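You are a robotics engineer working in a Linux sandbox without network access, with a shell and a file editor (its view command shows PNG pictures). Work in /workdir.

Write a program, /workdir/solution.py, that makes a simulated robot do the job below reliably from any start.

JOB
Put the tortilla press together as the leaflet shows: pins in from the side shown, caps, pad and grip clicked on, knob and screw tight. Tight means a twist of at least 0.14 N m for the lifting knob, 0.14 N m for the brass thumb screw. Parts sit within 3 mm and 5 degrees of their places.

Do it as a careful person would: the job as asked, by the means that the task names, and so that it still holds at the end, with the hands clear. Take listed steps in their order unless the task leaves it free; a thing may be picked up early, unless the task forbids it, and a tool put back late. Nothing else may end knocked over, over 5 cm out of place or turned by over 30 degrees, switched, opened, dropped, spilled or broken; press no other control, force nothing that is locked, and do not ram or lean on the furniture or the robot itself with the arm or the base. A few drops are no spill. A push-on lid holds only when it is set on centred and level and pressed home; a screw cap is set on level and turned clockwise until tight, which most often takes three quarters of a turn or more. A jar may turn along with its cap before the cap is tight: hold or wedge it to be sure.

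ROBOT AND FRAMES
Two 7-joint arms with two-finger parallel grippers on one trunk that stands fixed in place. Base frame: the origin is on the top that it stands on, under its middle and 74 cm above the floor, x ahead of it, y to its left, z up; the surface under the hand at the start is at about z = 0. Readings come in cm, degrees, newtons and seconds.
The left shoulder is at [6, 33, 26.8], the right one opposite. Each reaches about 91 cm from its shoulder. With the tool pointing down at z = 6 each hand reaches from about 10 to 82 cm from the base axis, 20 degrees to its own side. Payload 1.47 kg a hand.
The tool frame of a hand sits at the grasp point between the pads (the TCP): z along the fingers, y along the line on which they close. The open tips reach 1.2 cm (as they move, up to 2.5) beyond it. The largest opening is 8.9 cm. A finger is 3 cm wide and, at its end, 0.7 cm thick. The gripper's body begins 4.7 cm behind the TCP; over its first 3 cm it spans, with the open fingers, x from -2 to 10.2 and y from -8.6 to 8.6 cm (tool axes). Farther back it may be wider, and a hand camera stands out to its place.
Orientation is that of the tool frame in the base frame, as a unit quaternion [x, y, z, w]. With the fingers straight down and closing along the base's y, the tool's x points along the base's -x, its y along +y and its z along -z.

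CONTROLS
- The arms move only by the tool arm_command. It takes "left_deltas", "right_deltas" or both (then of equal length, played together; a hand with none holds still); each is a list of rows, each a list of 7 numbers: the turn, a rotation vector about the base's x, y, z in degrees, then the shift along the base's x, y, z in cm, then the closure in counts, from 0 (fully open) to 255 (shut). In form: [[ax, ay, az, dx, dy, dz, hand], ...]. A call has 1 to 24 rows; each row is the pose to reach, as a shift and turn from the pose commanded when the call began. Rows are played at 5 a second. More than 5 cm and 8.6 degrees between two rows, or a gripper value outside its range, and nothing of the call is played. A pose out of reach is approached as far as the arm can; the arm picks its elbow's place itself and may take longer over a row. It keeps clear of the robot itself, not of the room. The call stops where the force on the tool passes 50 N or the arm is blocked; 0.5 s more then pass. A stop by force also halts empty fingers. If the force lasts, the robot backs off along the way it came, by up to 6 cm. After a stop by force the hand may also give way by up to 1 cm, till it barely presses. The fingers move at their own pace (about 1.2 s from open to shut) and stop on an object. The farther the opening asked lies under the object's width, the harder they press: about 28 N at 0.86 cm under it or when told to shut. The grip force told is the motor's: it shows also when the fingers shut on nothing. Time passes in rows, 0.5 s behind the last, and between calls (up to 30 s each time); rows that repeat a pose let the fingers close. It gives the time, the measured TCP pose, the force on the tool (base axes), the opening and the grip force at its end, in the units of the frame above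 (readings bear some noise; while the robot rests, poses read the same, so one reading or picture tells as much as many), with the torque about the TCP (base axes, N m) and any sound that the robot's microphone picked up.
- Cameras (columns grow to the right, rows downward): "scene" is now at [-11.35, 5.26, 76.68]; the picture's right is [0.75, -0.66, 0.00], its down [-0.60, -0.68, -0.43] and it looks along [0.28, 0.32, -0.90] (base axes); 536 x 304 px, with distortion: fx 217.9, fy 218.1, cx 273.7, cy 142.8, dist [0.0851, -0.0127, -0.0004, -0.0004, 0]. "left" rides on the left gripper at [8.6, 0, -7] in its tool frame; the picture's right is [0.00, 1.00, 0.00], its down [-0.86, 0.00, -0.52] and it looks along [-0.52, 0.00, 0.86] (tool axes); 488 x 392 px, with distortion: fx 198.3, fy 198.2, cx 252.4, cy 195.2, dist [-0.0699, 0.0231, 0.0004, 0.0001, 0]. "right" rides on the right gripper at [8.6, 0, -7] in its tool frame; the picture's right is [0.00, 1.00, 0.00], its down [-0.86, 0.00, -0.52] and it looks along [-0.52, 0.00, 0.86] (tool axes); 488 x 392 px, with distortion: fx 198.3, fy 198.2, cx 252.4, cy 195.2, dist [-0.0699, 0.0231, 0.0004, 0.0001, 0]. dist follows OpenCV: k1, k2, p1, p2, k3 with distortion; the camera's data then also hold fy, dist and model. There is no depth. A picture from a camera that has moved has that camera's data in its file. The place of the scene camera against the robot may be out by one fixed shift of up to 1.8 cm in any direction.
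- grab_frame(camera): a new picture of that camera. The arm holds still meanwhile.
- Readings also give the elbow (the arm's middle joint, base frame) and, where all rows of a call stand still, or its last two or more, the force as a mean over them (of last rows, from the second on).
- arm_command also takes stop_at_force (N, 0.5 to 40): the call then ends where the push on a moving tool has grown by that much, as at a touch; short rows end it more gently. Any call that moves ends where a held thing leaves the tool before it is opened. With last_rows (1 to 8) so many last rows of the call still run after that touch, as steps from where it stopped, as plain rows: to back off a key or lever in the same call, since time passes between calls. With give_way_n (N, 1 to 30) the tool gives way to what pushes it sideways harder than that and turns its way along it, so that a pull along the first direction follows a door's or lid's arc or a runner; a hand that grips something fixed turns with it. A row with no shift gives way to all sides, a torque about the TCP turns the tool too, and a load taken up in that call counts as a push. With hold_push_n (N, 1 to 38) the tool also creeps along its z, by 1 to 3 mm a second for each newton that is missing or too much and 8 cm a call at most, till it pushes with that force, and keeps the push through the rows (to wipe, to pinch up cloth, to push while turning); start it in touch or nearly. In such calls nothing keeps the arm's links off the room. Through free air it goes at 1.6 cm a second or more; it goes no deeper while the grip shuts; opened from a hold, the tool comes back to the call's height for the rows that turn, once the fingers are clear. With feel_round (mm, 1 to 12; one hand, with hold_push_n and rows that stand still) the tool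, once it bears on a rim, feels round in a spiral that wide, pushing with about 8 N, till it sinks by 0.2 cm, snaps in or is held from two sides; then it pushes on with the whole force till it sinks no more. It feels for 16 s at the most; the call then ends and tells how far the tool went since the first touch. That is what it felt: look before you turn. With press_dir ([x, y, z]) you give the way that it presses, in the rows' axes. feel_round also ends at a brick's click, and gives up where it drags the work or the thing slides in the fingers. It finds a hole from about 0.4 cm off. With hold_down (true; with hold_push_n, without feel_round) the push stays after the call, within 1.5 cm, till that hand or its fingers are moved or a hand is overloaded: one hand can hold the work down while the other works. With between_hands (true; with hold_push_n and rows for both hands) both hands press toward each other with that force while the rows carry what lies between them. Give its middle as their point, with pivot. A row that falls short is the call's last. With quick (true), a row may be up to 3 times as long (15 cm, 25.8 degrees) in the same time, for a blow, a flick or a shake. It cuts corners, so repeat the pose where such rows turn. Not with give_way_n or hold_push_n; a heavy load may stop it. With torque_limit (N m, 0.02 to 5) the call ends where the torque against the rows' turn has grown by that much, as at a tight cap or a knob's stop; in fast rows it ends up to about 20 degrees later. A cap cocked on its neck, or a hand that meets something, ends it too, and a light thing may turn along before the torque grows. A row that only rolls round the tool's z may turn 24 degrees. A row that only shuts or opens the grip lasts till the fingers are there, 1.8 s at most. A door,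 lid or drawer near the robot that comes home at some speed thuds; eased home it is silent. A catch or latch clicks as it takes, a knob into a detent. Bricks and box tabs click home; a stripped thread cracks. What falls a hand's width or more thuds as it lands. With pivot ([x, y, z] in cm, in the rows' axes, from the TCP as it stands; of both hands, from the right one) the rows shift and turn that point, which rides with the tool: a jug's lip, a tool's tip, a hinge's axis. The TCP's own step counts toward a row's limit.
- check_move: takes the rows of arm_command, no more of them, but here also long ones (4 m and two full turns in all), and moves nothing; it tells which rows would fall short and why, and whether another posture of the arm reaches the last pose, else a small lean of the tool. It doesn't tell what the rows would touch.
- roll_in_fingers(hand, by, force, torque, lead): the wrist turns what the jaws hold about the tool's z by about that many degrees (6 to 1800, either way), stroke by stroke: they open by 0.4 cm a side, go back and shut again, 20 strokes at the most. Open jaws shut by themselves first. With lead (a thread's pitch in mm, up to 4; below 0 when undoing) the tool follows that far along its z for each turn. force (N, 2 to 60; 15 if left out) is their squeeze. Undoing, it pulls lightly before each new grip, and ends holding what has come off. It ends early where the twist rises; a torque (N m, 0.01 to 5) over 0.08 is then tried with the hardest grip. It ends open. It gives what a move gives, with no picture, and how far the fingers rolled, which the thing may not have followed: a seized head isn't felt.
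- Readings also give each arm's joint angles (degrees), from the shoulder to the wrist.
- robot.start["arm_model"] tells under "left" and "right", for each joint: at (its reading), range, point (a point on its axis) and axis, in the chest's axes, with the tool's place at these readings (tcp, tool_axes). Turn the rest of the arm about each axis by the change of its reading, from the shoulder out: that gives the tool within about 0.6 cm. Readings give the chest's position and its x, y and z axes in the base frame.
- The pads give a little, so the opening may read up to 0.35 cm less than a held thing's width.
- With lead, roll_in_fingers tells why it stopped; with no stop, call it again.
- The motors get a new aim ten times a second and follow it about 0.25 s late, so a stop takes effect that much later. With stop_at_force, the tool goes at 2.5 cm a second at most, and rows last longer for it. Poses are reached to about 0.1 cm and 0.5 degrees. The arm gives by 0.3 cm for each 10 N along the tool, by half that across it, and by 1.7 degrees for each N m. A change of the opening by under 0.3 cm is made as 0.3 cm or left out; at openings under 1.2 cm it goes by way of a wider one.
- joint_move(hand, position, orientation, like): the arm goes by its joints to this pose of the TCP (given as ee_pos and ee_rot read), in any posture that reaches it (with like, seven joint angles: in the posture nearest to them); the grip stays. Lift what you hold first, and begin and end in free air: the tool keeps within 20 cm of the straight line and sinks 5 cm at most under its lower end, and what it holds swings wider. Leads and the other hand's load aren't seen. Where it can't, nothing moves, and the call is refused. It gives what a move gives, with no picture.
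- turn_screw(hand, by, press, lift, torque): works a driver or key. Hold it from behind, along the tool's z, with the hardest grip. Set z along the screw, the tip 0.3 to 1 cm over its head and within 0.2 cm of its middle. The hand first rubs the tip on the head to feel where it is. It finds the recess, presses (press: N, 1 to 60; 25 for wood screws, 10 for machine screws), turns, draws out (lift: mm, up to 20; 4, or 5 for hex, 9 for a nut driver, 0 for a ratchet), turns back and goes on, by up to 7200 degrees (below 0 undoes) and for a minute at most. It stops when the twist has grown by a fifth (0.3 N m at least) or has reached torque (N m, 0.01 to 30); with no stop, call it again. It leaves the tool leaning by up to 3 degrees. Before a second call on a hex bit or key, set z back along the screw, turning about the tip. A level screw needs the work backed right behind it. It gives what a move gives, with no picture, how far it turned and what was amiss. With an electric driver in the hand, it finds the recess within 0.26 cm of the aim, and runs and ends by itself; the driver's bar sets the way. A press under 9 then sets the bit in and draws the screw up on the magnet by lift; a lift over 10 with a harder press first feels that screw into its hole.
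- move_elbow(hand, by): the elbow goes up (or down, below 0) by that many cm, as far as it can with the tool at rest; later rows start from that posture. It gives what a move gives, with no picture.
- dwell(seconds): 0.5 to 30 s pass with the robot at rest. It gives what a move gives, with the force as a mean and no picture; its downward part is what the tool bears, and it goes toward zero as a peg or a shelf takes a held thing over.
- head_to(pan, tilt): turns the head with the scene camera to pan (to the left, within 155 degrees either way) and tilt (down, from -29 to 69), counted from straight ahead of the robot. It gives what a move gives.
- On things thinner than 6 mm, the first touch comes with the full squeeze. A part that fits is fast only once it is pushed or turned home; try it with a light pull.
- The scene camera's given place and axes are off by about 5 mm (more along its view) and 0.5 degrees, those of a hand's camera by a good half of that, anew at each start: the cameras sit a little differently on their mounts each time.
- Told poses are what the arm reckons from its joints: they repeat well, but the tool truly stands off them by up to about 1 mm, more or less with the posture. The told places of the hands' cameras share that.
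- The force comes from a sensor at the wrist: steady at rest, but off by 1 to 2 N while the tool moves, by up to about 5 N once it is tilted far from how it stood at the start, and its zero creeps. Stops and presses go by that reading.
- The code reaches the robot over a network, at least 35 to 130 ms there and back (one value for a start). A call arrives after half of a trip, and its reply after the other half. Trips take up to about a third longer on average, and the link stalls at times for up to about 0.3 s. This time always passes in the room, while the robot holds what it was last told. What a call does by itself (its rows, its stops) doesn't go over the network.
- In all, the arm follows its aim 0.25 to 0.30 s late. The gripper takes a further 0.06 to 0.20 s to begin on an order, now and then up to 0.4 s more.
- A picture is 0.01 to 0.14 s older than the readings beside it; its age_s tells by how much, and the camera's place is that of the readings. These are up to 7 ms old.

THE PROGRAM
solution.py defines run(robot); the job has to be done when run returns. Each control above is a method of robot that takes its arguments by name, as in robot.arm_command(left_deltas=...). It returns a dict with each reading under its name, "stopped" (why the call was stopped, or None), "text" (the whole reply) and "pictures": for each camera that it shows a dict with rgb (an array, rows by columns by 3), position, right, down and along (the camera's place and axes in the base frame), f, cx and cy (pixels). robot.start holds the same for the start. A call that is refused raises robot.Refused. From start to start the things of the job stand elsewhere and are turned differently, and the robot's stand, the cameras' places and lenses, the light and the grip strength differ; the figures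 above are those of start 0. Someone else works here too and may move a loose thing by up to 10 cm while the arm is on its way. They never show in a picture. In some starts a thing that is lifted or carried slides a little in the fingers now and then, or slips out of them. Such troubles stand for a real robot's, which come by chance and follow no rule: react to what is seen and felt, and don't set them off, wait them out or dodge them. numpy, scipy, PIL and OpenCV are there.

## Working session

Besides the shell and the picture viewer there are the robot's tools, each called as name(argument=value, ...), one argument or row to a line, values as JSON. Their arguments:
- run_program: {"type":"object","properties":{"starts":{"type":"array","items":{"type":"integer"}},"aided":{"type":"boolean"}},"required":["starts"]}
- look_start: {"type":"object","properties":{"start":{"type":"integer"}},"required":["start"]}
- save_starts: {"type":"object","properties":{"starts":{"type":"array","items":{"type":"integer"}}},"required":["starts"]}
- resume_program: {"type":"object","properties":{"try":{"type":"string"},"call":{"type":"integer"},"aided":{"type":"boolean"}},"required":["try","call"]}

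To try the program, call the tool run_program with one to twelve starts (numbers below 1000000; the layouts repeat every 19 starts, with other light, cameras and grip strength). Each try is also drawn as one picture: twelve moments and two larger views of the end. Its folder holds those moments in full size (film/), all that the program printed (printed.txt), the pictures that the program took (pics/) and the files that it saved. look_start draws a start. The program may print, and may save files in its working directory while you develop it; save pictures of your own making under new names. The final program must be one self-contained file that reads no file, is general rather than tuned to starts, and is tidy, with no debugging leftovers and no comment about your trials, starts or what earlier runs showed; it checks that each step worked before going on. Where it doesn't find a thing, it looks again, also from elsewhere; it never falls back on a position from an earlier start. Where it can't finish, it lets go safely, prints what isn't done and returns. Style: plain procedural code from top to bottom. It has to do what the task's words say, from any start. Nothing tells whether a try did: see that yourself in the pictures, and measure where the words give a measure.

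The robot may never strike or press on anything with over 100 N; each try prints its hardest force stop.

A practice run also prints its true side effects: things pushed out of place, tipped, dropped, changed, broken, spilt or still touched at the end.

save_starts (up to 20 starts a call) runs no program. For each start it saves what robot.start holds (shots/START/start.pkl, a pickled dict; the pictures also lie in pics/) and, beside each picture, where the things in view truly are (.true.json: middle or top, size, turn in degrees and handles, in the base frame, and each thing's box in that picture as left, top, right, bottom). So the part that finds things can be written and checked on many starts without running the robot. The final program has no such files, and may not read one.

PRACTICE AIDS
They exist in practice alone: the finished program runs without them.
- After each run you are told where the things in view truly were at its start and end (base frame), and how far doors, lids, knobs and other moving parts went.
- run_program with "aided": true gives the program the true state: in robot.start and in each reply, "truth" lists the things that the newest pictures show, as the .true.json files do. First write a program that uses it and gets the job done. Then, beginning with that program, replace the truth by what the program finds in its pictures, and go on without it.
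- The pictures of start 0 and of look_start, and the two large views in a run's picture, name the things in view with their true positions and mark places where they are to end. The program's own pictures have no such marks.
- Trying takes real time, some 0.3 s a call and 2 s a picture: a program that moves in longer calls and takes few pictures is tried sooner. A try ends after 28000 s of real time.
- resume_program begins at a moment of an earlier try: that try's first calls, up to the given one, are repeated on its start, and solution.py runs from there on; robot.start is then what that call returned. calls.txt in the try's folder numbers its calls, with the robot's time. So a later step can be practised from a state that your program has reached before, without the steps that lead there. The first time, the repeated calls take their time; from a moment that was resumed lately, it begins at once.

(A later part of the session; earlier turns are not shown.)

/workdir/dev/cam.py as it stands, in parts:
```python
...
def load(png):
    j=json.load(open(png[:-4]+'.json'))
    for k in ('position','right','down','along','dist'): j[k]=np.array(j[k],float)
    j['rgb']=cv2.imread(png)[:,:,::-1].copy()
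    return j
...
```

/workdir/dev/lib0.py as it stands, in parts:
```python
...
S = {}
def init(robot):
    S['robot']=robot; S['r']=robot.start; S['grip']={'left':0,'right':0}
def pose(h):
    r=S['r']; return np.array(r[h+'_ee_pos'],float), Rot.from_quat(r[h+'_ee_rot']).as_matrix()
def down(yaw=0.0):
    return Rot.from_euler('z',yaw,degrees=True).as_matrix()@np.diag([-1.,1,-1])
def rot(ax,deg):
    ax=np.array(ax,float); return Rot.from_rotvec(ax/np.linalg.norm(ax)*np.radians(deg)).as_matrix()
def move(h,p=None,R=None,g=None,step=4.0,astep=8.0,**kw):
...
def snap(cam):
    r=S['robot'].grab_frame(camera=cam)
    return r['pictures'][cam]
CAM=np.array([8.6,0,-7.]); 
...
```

View /workdir/v/l1.png

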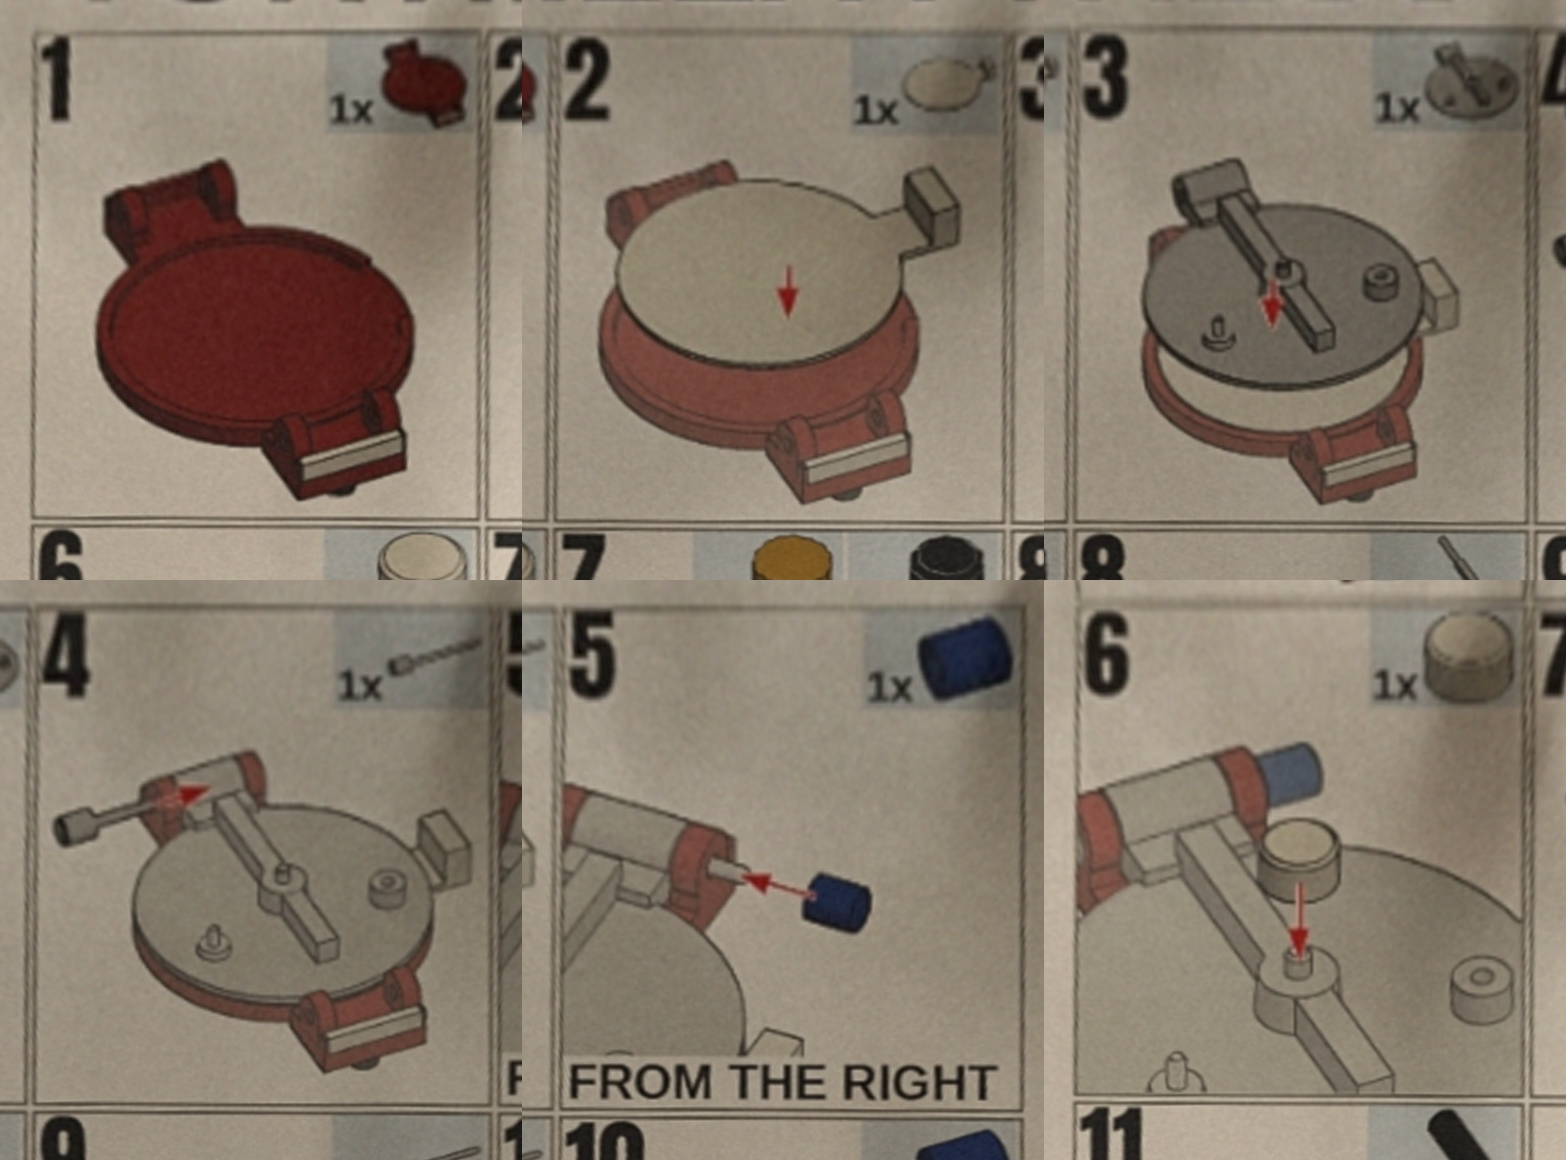

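View /workdir/v/l2.png

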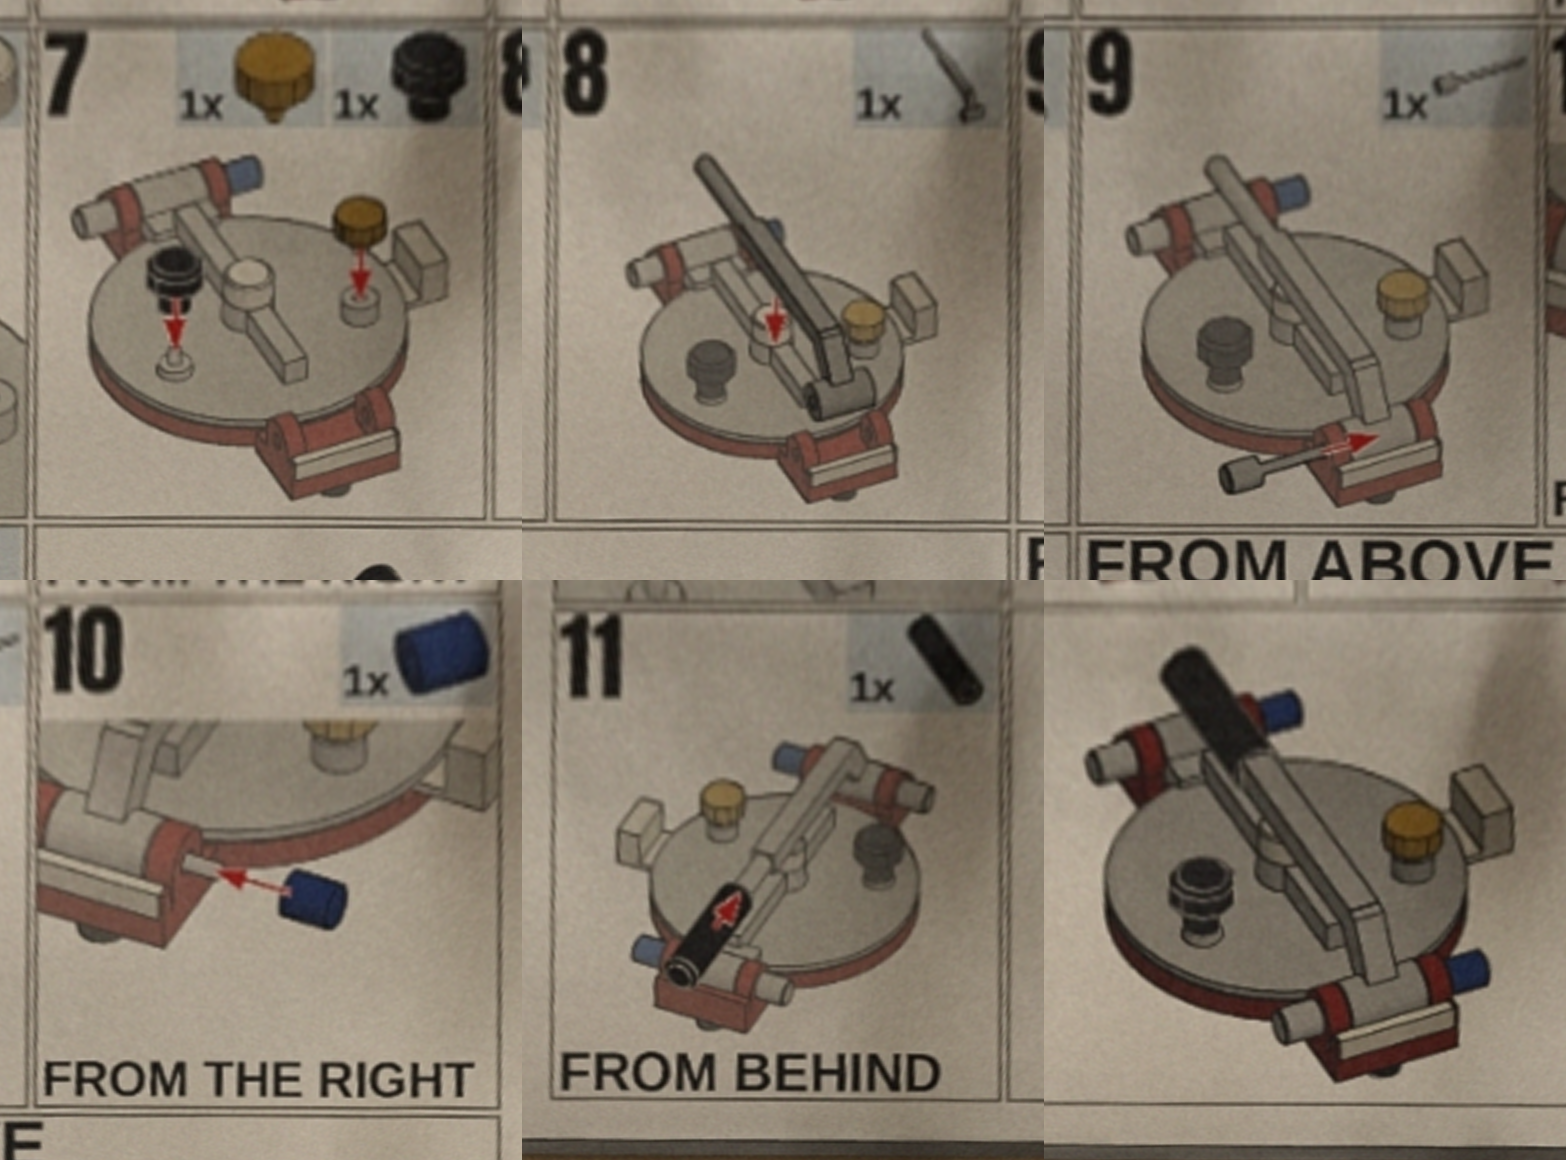

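View /workdir/v/l3.png

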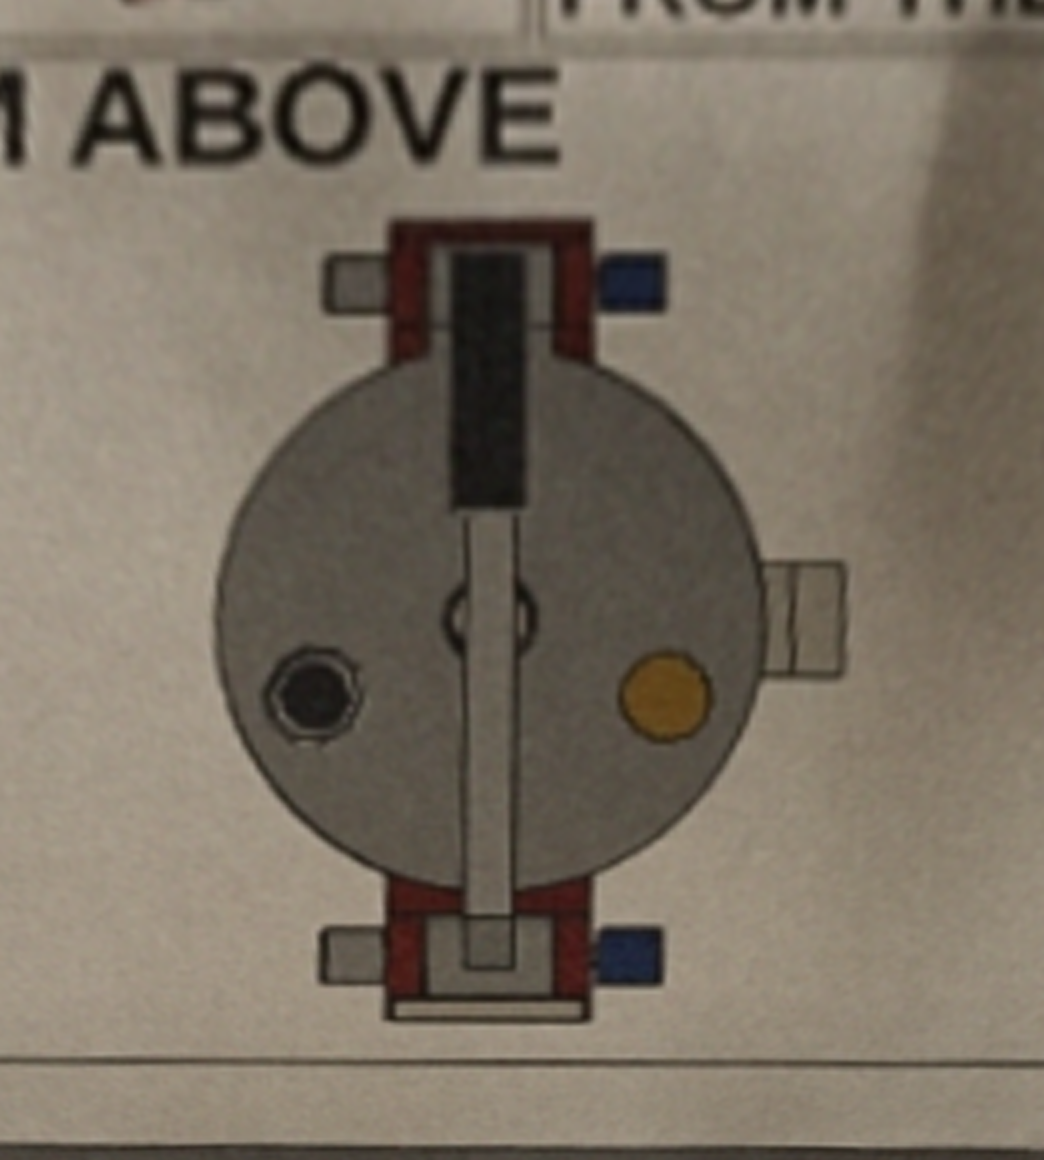

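```bash
cd /workdir
cat > dev/kin.py <<'EOF'
def fk(h,q,full=False):
    m=S['robot'].start['arm_model'][h] if 'robot' in S else S['model'][h]
    R=np.eye(3); t=np.array([0,0,26.8]); pts=[]; ax=[]
    for p,a,q0,qi in zip(m['point'],m['axis'],m['at'],q):
        p=np.array(p); a=np.array(a); a=a/np.linalg.norm(a)
        pts.append(R@p+t); ax.append(R@a)
        Ri=Rot.from_rotvec(a*np.radians(qi-q0)).as_matrix()
        t=t+R@(p-Ri@p); R=R@Ri
    P=R@np.array(m['tcp'])+t; T=R@np.array(m['tool_axes']).T
    return (P,T,np.array(pts),np.array(ax)) if full else (P,T)
EOF
python3 - <<'EOF'
import pickle,numpy as np
exec(open('dev/lib0.py').read()); exec(open('dev/kin.py').read())
st=pickle.load(open('shots/0/start.pkl','rb')); S['model']=st['arm_model']
for h in ('left','right'):
    print(fk(h,st[h+'_joint angles']))
    for x in fk(h,[0]*7,True): print(np.round(x,3))
print(fk('left',[-39.5, -38.7, 48.9, 146.1, 40.8, 37.8, 161.9]))
EOF
```

```text
(array([44.15, 46.44, 25.73]), array([[-1., -0., -0.],
       [-0.,  1., -0.],
       [ 0., -0., -1.]]))
[ -4.11  32.99 115.05]
[[-1.  0. -0.]
 [-0. -1.  0.]
 [-0.  0.  1.]]
[[  6.    33.    26.8 ]
 [  6.    33.    26.8 ]
 [  6.    32.99  56.1 ]
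 [ 11.24  33.    56.11]
 [  3.49  33.    90.36]
 [  3.49  33.    90.36]
 [ -4.11  33.   100.07]]
[[ 0.  0. -1.]
 [-0.  1.  0.]
 [ 0.  0. -1.]
 [ 0.  1. -0.]
 [-0. -0. -1.]
 [-0.  1. -0.]
 [ 0. -0. -1.]]
(array([39.02,  2.96, 32.02]), array([[-1., -0., -0.],
       [-0.,  1.,  0.],
       [ 0.,  0., -1.]]))
[ -4.1  -33.   115.03]
[[-1.  0. -0.]
 [-0. -1.  0.]
 [-0.  0.  1.]]
[[  6.   -33.    26.8 ]
 [  6.   -33.    26.8 ]
 [  6.   -33.    56.1 ]
 [ 11.25 -33.    56.1 ]
 [  3.5  -33.    90.35]
 [  3.5  -33.    90.35]
 [ -4.1  -33.   100.05]]
[[ 0.  0.  1.]
 [ 0.  1.  0.]
 [ 0.  0.  1.]
 [ 0.  1.  0.]
 [ 0.  0.  1.]
 [-0.  1. -0.]
 [-0.  0.  1.]]
(array([48.53, 25.36, 25.22]), array([[-0.88,  0.  ,  0.48],
       [-0.  ,  1.  , -0.  ],
       [-0.48, -0.  , -0.88]]))
```

```bash
cd /workdir; cat > dev/kin.py <<'EOF'
LINK=np.array([[0,0,0],[0,0,0],[0,0,29.3],[5.25,0,0],[-7.75,0,34.25],[0,0,0],[-7.6,0,9.7]])
QLO=np.array([-175,-116,-175,-3,-175,-95,-175.]); QHI=np.array([175,118,175,181,175,178,175.])
def fk(h,q):
    s=-1.0 if h=='left' else 1.0
    R=np.eye(3); p=np.array([6,-33*s,26.8]); P=[];A=[]
    for i,a in enumerate(np.radians(q)):
        p=p+R@LINK[i]; P.append(p); c,n=np.cos(a),np.sin(a)
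        if i%2: A.append(R[:,1]); R=R@np.array([[c,0,n],[0,1,0],[-n,0,c]])
        else: A.append(R[:,2]*s); R=R@np.array([[c,-n*s,0],[n*s,c,0],[0,0,1]])
    return p+R[:,2]*15,R*[-1,-1,1],np.array(P),np.array(A)
def ik(h,p,R,q=None):
    s=-1.0 if h=='left' else 1.0
    if q is None:
        w=p-R[:,2]*24.7
        az=np.degrees(np.arctan2(w[1]+33*s,w[0]-6))
        q=np.array([az*s,-10,0,120,0,70,0.])
        best=None
        for j in (-135,-45,45,135):
            q[6]=j; e=np.trace(fk(h,q)[1].T@R)
            if best is None or e>best[0]: best=(e,j)
        q[6]=best[1]
    q=np.array(q,float)
    for it in range(60):
        P,T,pts,A=fk(h,q)
        e=np.r_[p-P,Rot.from_matrix(R@T.T).as_rotvec()*20]
        J=np.r_[np.cross(A,P-pts).T,A.T*20]
        Ji=J.T@np.linalg.inv(J@J.T+np.eye(6)*0.3)
        dq=Ji@e
        if it<45: dq+=(np.eye(7)-Ji@J)@np.radians([0,0,-q[2]*0.5,0,-q[4]*0.1,0,0])
        dq=np.degrees(dq); dq*=min(1,20/max(1e-9,abs(dq).max()))
        q=q+dq
        if abs(q[6])>178: q[6]-=360*np.sign(q[6])
        q=np.clip(q,QLO+1,QHI-1)
    return q,np.linalg.norm(e)
def jmove(h,p,R):
    q,e=ik(h,np.array(p,float),R)
    try:
        r=S['robot'].joint_move(hand=h,position=[float(x) for x in p],orientation=[float(x) for x in Rot.from_matrix(R).as_quat()],like=[float(x) for x in q])
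    except S['robot'].Refused as ex:
        print('refused',p,q,e,ex); return None
    S['r']=r
    if r['stopped']: print('STOP',r['stopped'])
    return r
EOF
cat dev/lib0.py dev/kin.py > solution.py; cat >> solution.py <<'EOF'
def view(h,t,az,tilt,dist,off=18):
    # camera sits at azimuth az from the target, line of sight tilt from the vertical, target off degrees above the axis
    Z=rot([0,0,1],az)
    R=Z@rot([0,1,0],tilt-31.1+off)@down(180)
    c=np.array(t)+Z@np.array([np.sin(np.radians(tilt)),0,np.cos(np.radians(tilt))])*dist
    p=c-R@CAM
    q,e=ik(h,p,R)
    if e>0.1: print('unreach',t,az,tilt,p,q,e); return
    p0,R0=pose(h)
    if p0[2]<17: move(h,[p0[0],p0[1],17])
    if jmove(h,[p[0],p[1],max(p[2],17)],R) is None: return
    r=move(h,p,R); snap(h); S['n']=S.get('n',0)+1
    print(S['n'],t,az,tilt,p,r[h+'_ee_pos'],r[h+'_joint angles'],r['clock'])
def run(robot):
    init(robot)
    r=move('right',[35,-30,33])
    B=np.array([30.2,26.7,2]); u=rot([0,0,1],5)@[1,0,0]
    for az in (5,95,-85): view('left',B,az,0,19,25)
    for k in (-9.6,9.6):
        for az,tilt,d in ((5,0,12),(95,50,15),(-85,50,15),(5,45,15)): view('left',B+u*k+[0,0,1.5],az,tilt,d,25)
    T=np.array([19.4,47.5,2])
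    for az,tilt,d in ((9,0,17),(99,0,17),(9,45,20),(99,45,20),(189,45,20),(-45,45,20)): view('left',T,az,tilt,d,25)
    L=np.array([40.3,49.4,1])
    for az,tilt,d in ((0,0,17),(90,0,17),(-90,45,20),(150,45,20)): view('left',L,az,tilt,d,25)
EOF
```

```text
(no output)
```

run_program(
  starts=[1],
)

```text
start 1: the program ran to its end; ended at 66 s after 60 calls; force stops 0; side effects: none; picture: runs/005_start1/film.png
truly, at the start (base frame, cm): press base middle [30.2, 26.7, 2.4], turned -85.0 degrees; press liner middle [40.3, 49.4, 1.2], turned -92.0 degrees; top plate middle [19.4, 47.5, 1.6], turned 9.0 degrees; press lever middle [28.8, 10.9, 3.3], turned -93.0 degrees; hinge pin middle [18.1, 2.2, 2.1], turned 177.0 degrees; hinge pin middle [23.1, 1.9, 2.1], turned 177.0 degrees; pin cap middle [17.7, -4.9, 1.6], turned 177.0 degrees; pin cap middle [22.7, -5.2, 1.6], turned 177.0 degrees; lever pad middle [47.5, 19.0, 0.7], turned -90.0 degrees; lifting knob middle [48.2, -0.8, 1.5], turned 64.0 degrees; brass thumb screw middle [28.3, -4.5, 2.1], turned 139.0 degrees; lever grip middle [35.3, 3.8, 1.9], turned -93.0 degrees; press leaflet middle [62.8, 25.3, 13.3], turned -91.0 degrees; rubber pad middle [23.8, 50.5, 0.1], turned -85.0 degrees; sausage slice middle [42.0, -12.7, 1.5], turned -82.0 degrees; parts board middle [29.6, 3.3, 2.6], turned -93.0 degrees
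truly, at the end (base frame, cm): press base middle [30.2, 26.7, 2.4], turned -85.0 degrees; press liner middle [40.3, 49.4, 1.2], turned -92.0 degrees; press lever middle [28.8, 10.9, 3.3], turned -93.0 degrees; hinge pin middle [18.1, 2.2, 2.1], turned 177.0 degrees; hinge pin middle [23.1, 1.9, 2.1], turned 177.0 degrees; pin cap middle [17.7, -4.9, 1.6], turned 177.0 degrees; pin cap middle [22.7, -5.2, 1.6], turned 177.0 degrees; lever pad middle [47.5, 19.0, 0.7], turned -90.0 degrees; lifting knob middle [48.2, -0.8, 1.5], turned 64.0 degrees; brass thumb screw middle [28.3, -4.5, 2.1], turned 139.0 degrees; lever grip middle [35.3, 3.8, 1.9], turned -93.0 degrees; rubber pad middle [23.8, 50.5, 0.1], turned -85.0 degrees; steel pick middle [22.3, -33.0, 5.8], turned -90.0 degrees; steel pick middle [22.3, -37.0, 5.8], turned -90.0 degrees; steel pick middle [22.3, -41.0, 5.8], turned -90.0 degrees; skewer stand middle [37.5, -37.0, 1.5], turned -90.0 degrees
30.2 26.7  2. ] 5 0 [22.42 26.02 13.13] [ 26.58 -75.56   0.51 180.    -2.92  68.54  32.67] 1.7991574310459835
1 [30.2 26.7  2. ] 95 0 [30.88 18.92 13.13] [30.87, 18.93, 13.1] [31.7, -25.6, 1.1, 157.9, -5.7, 51.7, 131.3] 6.1
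2 [30.2 26.7  2. ] -85 0 [29.52 34.48 13.13] [29.58, 34.54, 13.14] [-6.0, -42.5, -3.0, 169.0, 5.0, 54.1, -95.9] 13.0
unreach [20.64 25.86  3.5 ] 5 0 [12.86 25.18  7.63] [  64.2  -115.     -3.91  180.     -9.58  112.13   68.05] 9.162131042810792
unreach [20.64 25.86  3.5 ] 95 50 [20.6  26.3  14.06] [-35.84 -63.98  -3.08 180.    33.47  88.78  49.56] 1.4364945193939094
3 [20.64 25.86  3.5 ] -85 50 [20.67 25.42 14.06] [20.7, 25.36, 14.04] [53.5, -21.0, 2.6, 157.0, -18.9, 84.2, -20.8] 17.1
4 [20.64 25.86  3.5 ] 5 45 [20.16 25.82 14.06] [20.16, 25.79, 14.06] [11.6, -21.3, -0.3, 155.2, 10.3, 84.4, 11.8] 20.5
5 [39.76 27.54  3.5 ] 5 0 [31.99 26.86  7.63] [31.9, 26.81, 7.59] [12.9, -28.5, 1.8, 173.6, -2.4, 29.1, 21.7] 24.3
6 [39.76 27.54  3.5 ] 95 50 [39.73 27.98 14.06] [39.68, 27.91, 14.02] [-14.0, -9.9, -1.9, 149.6, 49.9, 62.3, 46.1] 28.2
7 [39.76 27.54  3.5 ] -85 50 [39.8  27.1  14.06] [39.72, 27.09, 14.0] [24.5, 3.4, 7.3, 133.3, -35.1, 76.7, -34.0] 32.6
8 [39.76 27.54  3.5 ] 5 45 [39.28 27.49 14.06] [39.39, 27.5, 14.01] [5.1, 13.4, -0.2, 116.7, 6.3, 88.5, 7.8] 36.0
unreach [19.4 47.5  2. ] 9 0 [11.69 46.28 11.13] [-76.05 -92.76  -0.07 180.     5.59  82.89 -67.62] 6.768892638571333
unreach [19.4 47.5  2. ] 99 0 [20.62 39.79 11.13] [-17.03 -75.41   0.63 180.    -5.76  70.63  84.01] 3.8746983553033525
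9 [19.4 47.5  2. ] 9 45 [22.42 47.98 16.09] [22.44, 48.01, 16.15] [-28.2, -11.6, -0.6, 142.5, -12.5, 86.4, -14.9] 39.4
10 [19.4 47.5  2. ] 99 45 [18.92 50.52 16.09] [18.93, 50.52, 16.05] [-71.9, -15.3, -0.1, 146.4, 16.7, 84.6, 19.9] 42.8
unreach [19.4 47.5  2. ] 189 45 [16.38 47.02 16.09] [-115.48  -94.03   -1.22  180.     36.36   98.61   75.93] 4.7347375347448475
11 [19.4 47.5  2. ] -45 45 [21.56 45.34 16.09] [21.5, 45.37, 16.17] [-6.0, -33.7, 1.6, 161.6, -28.2, 80.6, -37.8] 46.6
12 [40.3 49.4  1. ] 0 0 [32.49 49.4  10.13] [32.47, 49.43, 10.12] [-30.7, -22.0, -2.9, 163.4, 4.2, 33.4, -36.6] 50.2
13 [40.3 49.4  1. ] 90 0 [40.3  41.59 10.13] [40.32, 41.62, 10.18] [-13.6, -10.3, 2.1, 151.6, -9.1, 38.1, 85.6] 55.5
14 [40.3 49.4  1. ] -90 45 [40.3  46.35 15.09] [40.23, 46.36, 15.01] [-1.7, -12.4, -0.5, 149.3, -50.8, 54.3, -57.2] 61.0
15 [40.3 49.4  1. ] 150 45 [37.66 50.93 15.09] [37.64, 50.85, 15.04] [-40.9, -17.4, -6.0, 154.8, 53.8, 47.0, 63.7] 66.0
```

```bash
cd /workdir; cat > dev/mont.py <<'EOF'
import sys,glob,cv2,numpy as np
# mont.py out cols scale crop(x0,y0,x1,y1|all) files...
out,cols,sc,crop=sys.argv[1],int(sys.argv[2]),float(sys.argv[3]),sys.argv[4]
ims=[]
for f in sys.argv[5:]:
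    im=cv2.imread(f)
    if crop!='all':
        x0,y0,x1,y1=map(int,crop.split(',')); im=im[y0:y1,x0:x1]
    im=cv2.resize(im,None,fx=sc,fy=sc,interpolation=cv2.INTER_CUBIC if sc>1 else cv2.INTER_AREA)
    cv2.putText(im,f.split('/')[-1][:-4],(5,15),0,0.5,(0,255,255),1); ims.append(im)
H=max(i.shape[0] for i in ims);W=max(i.shape[1] for i in ims)
ims=[cv2.copyMakeBorder(i,0,H-i.shape[0],0,W-i.shape[1],0) for i in ims]
while len(ims)%cols: ims.append(ims[0]*0)
cv2.imwrite(out,np.vstack([np.hstack(ims[i:i+cols]) for i in range(0,len(ims),cols)]))
EOF
F=($(ls runs/005_start1/pics/*left.png | tail -n +2)); python3 dev/mont.py v/a.png 3 1.3 44,0,444,280 ${F[@]:0:8};  python3 dev/mont.py v/b.png 3 1.3 44,0,444,280 ${F[@]:8:7}
```

```text
(no output)
```

View /workdir/v/a.png

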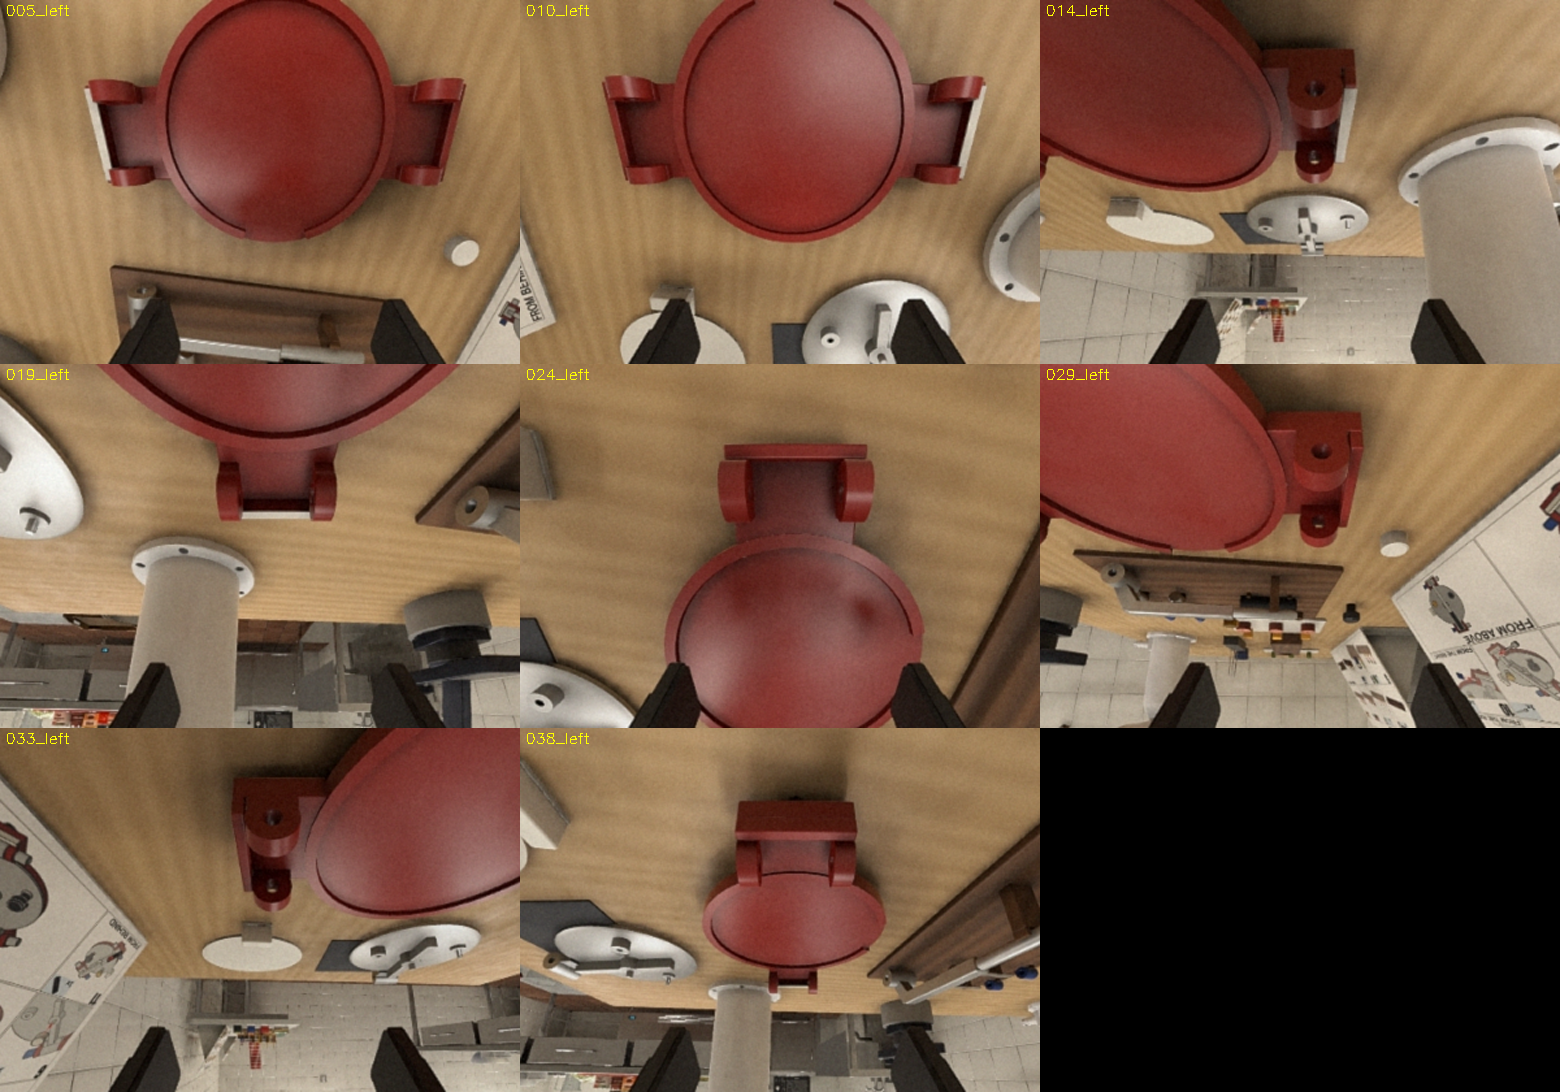

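View /workdir/v/b.png

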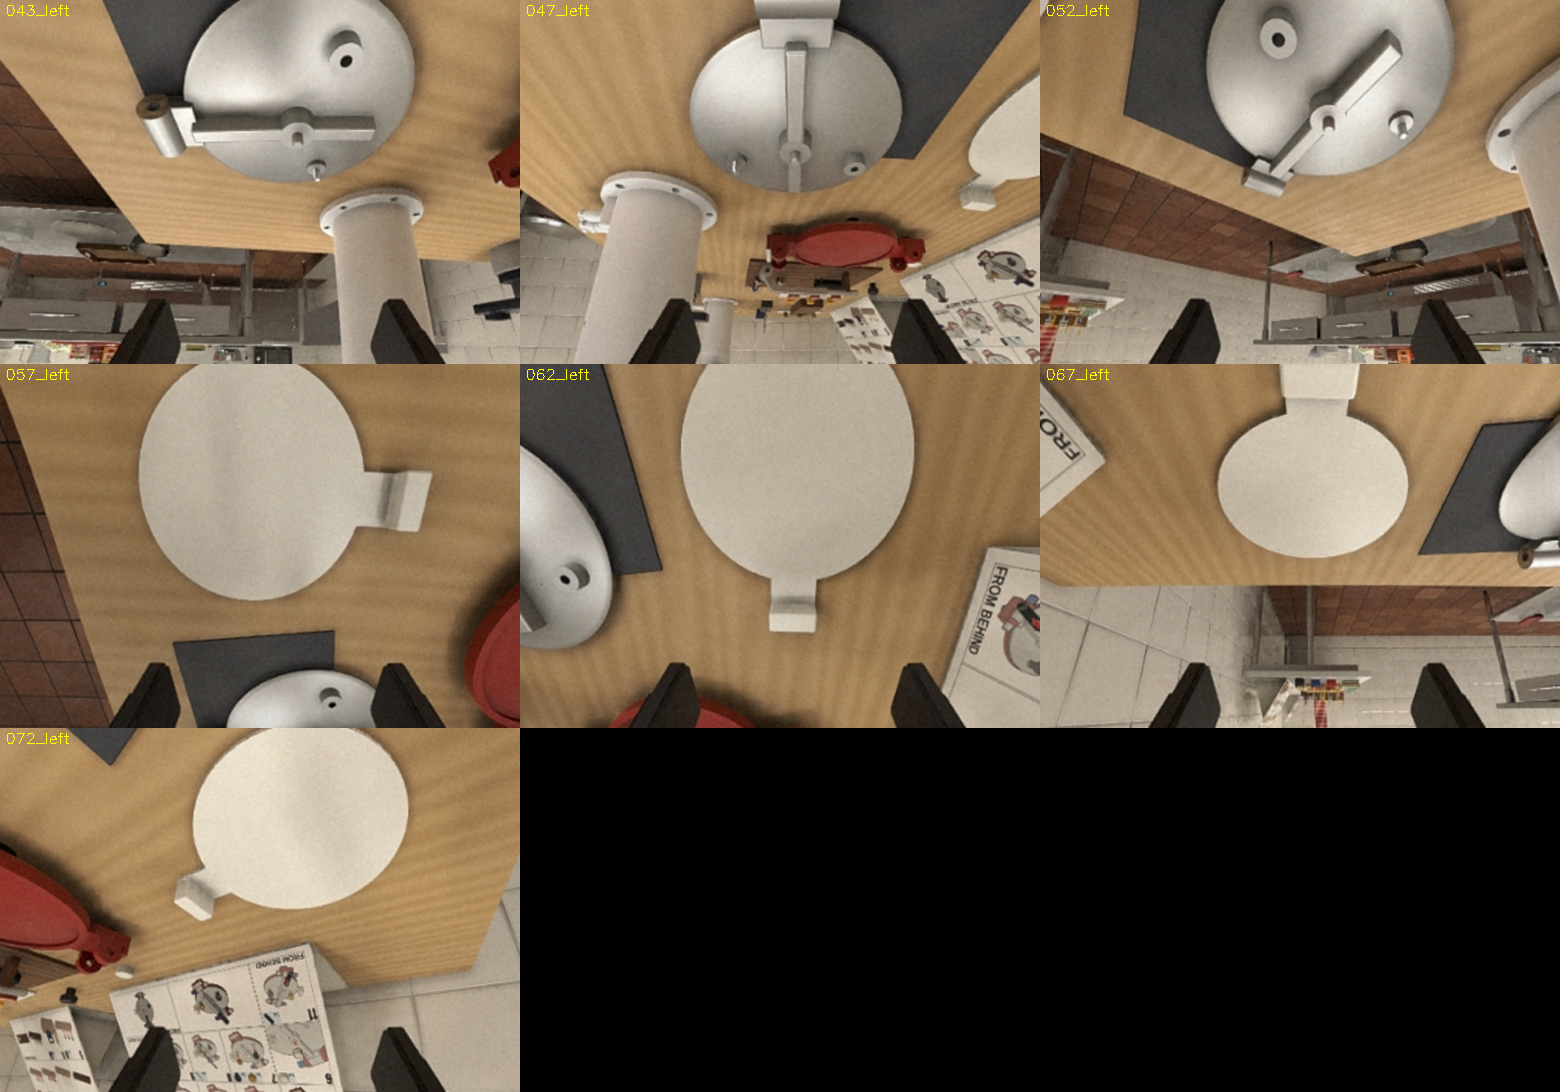

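```bash
cd /workdir; sed -n '/^def view/,/^def run/p' solution.py | head -n -1 > dev/view.py; cat dev/lib0.py dev/kin.py dev/view.py > solution.py; cat >> solution.py <<'EOF'
def run(robot):
    init(robot)
    r=move('right',[35,-40,33])
    B=np.array([29.6,3.3,2])
    for az in (-3,87,-93): view('left',B,az,0,20,25)
    for az,tilt,d in ((-3,0,12),(87,0,12),(87,45,14),(-93,45,14),(177,40,15),(-3,40,15)): view('left',[20.6,0,2],az,tilt,d,25)
    for az,tilt,d in ((-3,0,12),(87,45,14),(-93,45,14),(-3,45,14),(177,40,15)): view('left',[35.3,3.8,2],az,tilt,d,25)
    for az,tilt,d in ((87,55,20),(87,0,16)): view('left',[28.8,10.9,4],az,tilt,d,25)
    for az,tilt,d in ((87,50,14),): view('left',[20.8,11.4,3],az,tilt,d,25)
    for t in ([47.5,19,.7],[48.2,-0.8,1.5],[28.3,-4.5,2.1]):
        for az,tilt,d in ((0,10,12),(80,45,13)): view('left',t,az,tilt,d,20)
EOF
```

```text
(no output)
```

run_program(
  starts=[1],
)

```text
start 1: the program ran to its end; ended at 105 s after 87 calls; force stops 0; side effects: none; picture: runs/006_start1/film.png
truly, at the start (base frame, cm): press base middle [30.2, 26.7, 2.4], turned -85.0 degrees; press liner middle [40.3, 49.4, 1.2], turned -92.0 degrees; top plate middle [19.4, 47.5, 1.6], turned 9.0 degrees; press lever middle [28.8, 10.9, 3.3], turned -93.0 degrees; hinge pin middle [18.1, 2.2, 2.1], turned 177.0 degrees; hinge pin middle [23.1, 1.9, 2.1], turned 177.0 degrees; pin cap middle [17.7, -4.9, 1.6], turned 177.0 degrees; pin cap middle [22.7, -5.2, 1.6], turned 177.0 degrees; lever pad middle [47.5, 19.0, 0.7], turned -90.0 degrees; lifting knob middle [48.2, -0.8, 1.5], turned 64.0 degrees; brass thumb screw middle [28.3, -4.5, 2.1], turned 139.0 degrees; lever grip middle [35.3, 3.8, 1.9], turned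 -93.0 degrees; press leaflet middle [62.8, 25.3, 13.3], turned -91.0 degrees; rubber pad middle [23.8, 50.5, 0.1], turned -85.0 degrees; sausage slice middle [42.0, -12.7, 1.5], turned -82.0 degrees; parts board middle [29.6, 3.3, 2.6], turned -93.0 degrees
truly, at the end (base frame, cm): press base middle [34.6, 24.3, 2.4], turned -78.0 degrees; press liner middle [40.3, 49.4, 1.2], turned -92.0 degrees; top plate middle [19.4, 47.5, 1.6], turned 9.0 degrees; press lever middle [28.8, 10.9, 3.3], turned -93.0 degrees; hinge pin middle [18.1, 2.2, 2.1], turned 177.0 degrees; hinge pin middle [23.1, 1.9, 2.1], turned 177.0 degrees; pin cap middle [17.7, -4.9, 1.6], turned 177.0 degrees; pin cap middle [22.7, -5.2, 1.6], turned 177.0 degrees; lever pad middle [47.5, 19.0, 0.7], turned -90.0 degrees; lifting knob middle [48.2, -0.8, 1.5], turned 64.0 degrees; brass thumb screw middle [28.3, -4.5, 2.1], turned 139.0 degrees; lever grip middle [35.3, 3.8, 1.9], turned -93.0 degrees; sausage slice middle [29.0, -12.7, 1.5], turned -98.0 degrees; sausage slice middle [35.5, -12.7, 1.5], turned -90.0 degrees; parts board middle [29.6, 3.3, 2.6], turned -93.0 degrees; cheese cube middle [29.0, -18.7, 1.7], turned -98.0 degrees
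  3.3  2. ] 87 0 [29.19 -4.5  14.13] [29.22, -4.52, 14.17] [56.3, 4.7, 3.5, 125.5, -4.6, 55.2, 149.7] 10.9
3 [29.6  3.3  2. ] -93 0 [30.01 11.1  14.13] [30.0, 11.12, 14.14] [41.0, -24.1, -1.2, 156.6, 6.4, 44.1, -57.6] 17.5
4 [20.6, 0, 2] -3 0 [12.8   0.41  6.13] [12.8, 0.4, 6.16] [78.0, -7.3, 2.3, 157.5, -12.0, 28.9, 87.7] 23.3
5 [20.6, 0, 2] 87 0 [20.19 -7.8   6.13] [20.19, -7.78, 6.09] [68.4, 12.5, 3.2, 130.9, -4.4, 42.4, 162.1] 28.2
6 [20.6, 0, 2] 87 45 [20.54 -1.19 11.85] [20.53, -1.26, 11.82] [97.5, -20.0, -28.1, 162.1, 89.8, 6.1, 66.7] 32.5
7 [20.6, 0, 2] -93 45 [20.66  1.19 11.85] [20.66, 1.09, 11.81] [74.8, 16.3, -1.3, 117.0, -11.9, 84.5, -14.1] 37.7
8 [20.6, 0, 2] 177 40 [22.   -0.07 12.48] [21.97, -0.09, 12.39] [73.7, -12.7, 4.4, 153.7, -51.4, 42.0, -64.5] 41.8
9 [20.6, 0, 2] -3 40 [19.2   0.07 12.48] [19.18, 0.06, 12.44] [54.3, 3.7, -1.5, 132.3, 27.2, 69.8, 34.3] 46.9
10 [35.3, 3.8, 2] -3 0 [27.5   4.21  6.13] [27.51, 4.23, 6.12] [50.0, -3.8, 4.6, 154.5, -10.7, 25.8, 61.2] 50.6
11 [35.3, 3.8, 2] 87 45 [35.24  2.61 11.85] [35.23, 2.57, 11.9] [39.7, -5.4, -2.7, 149.4, 71.7, 32.9, 62.1] 55.0
12 [35.3, 3.8, 2] -93 45 [35.36  4.99 11.85] [35.42, 4.96, 11.86] [53.3, 20.3, 3.2, 111.6, -23.2, 81.9, -25.9] 60.0
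13 [35.3, 3.8, 2] -3 45 [34.11  3.86 11.85] [34.08, 3.94, 11.89] [34.6, 21.8, 0.2, 109.2, 19.4, 84.0, 23.7] 64.0
14 [35.3, 3.8, 2] 177 40 [36.7   3.73 12.48] [36.67, 3.76, 12.45] [43.8, -7.4, 4.7, 150.5, -64.1, 25.5, -77.8] 69.2
15 [28.8, 10.9, 4] 87 55 [29.09 16.35 17.35] [29.02, 16.32, 17.31] [7.4, -37.4, -5.2, 168.4, 53.9, 62.3, 57.9] 74.8
16 [28.8, 10.9, 4] 87 0 [28.39  3.1  12.13] [28.29, 3.21, 12.11] [51.1, -5.7, 3.9, 141.5, -4.3, 49.2, 145.0] 78.4
unreach [20.8, 11.4, 3] 87 50 [20.78 11.07 12.92] [ 36.66 -60.69  -5.06 180.    53.23  41.99  82.88] 7.62028659291527
17 [47.5, 19, 0.7] 0 10 [41.12 19.    5.35] [40.97, 18.98, 5.24] [20.8, 1.9, 1.2, 148.8, -1.3, 28.4, 23.1] 84.1
18 [47.5, 19, 0.7] 80 45 [47.18 17.18  8.88] [47.22, 17.23, 8.91] [12.7, 10.7, -5.3, 132.2, 48.4, 50.5, 51.3] 88.2
19 [48.2, -0.8, 1.5] 0 10 [41.82 -0.8   6.15] [41.76, -0.72, 6.17] [43.8, 18.0, -0.3, 124.2, -1.0, 36.9, 44.4] 92.4
20 [48.2, -0.8, 1.5] 80 45 [47.88 -2.62  9.68] [47.84, -2.71, 9.72] [27.7, 20.4, 4.6, 119.0, 51.8, 39.0, 70.9] 96.5
21 [28.3, -4.5, 2.1] 0 10 [21.92 -4.5   6.75] [21.93, -4.5, 6.68] [63.5, 4.8, 3.9, 141.5, -2.6, 33.6, 69.6] 100.6
22 [28.3, -4.5, 2.1] 80 45 [27.98 -6.32 10.28] [28.03, -6.37, 10.3] [59.3, 0.9, -2.1, 144.8, 70.7, 23.7, 73.4] 104.8
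```

```bash
cd /workdir; F=($(ls runs/006_start1/pics/*left.png | tail -n +2)); python3 dev/mont.py v/a.png 3 1.3 44,0,444,260 ${F[@]:0:9};  python3 dev/mont.py v/b.png 3 1.3 44,0,444,260 ${F[@]:9:7};  python3 dev/mont.py v/c.png 6 2 190,50,315,200 ${F[@]:16:6}
```

```text
(no output)
```

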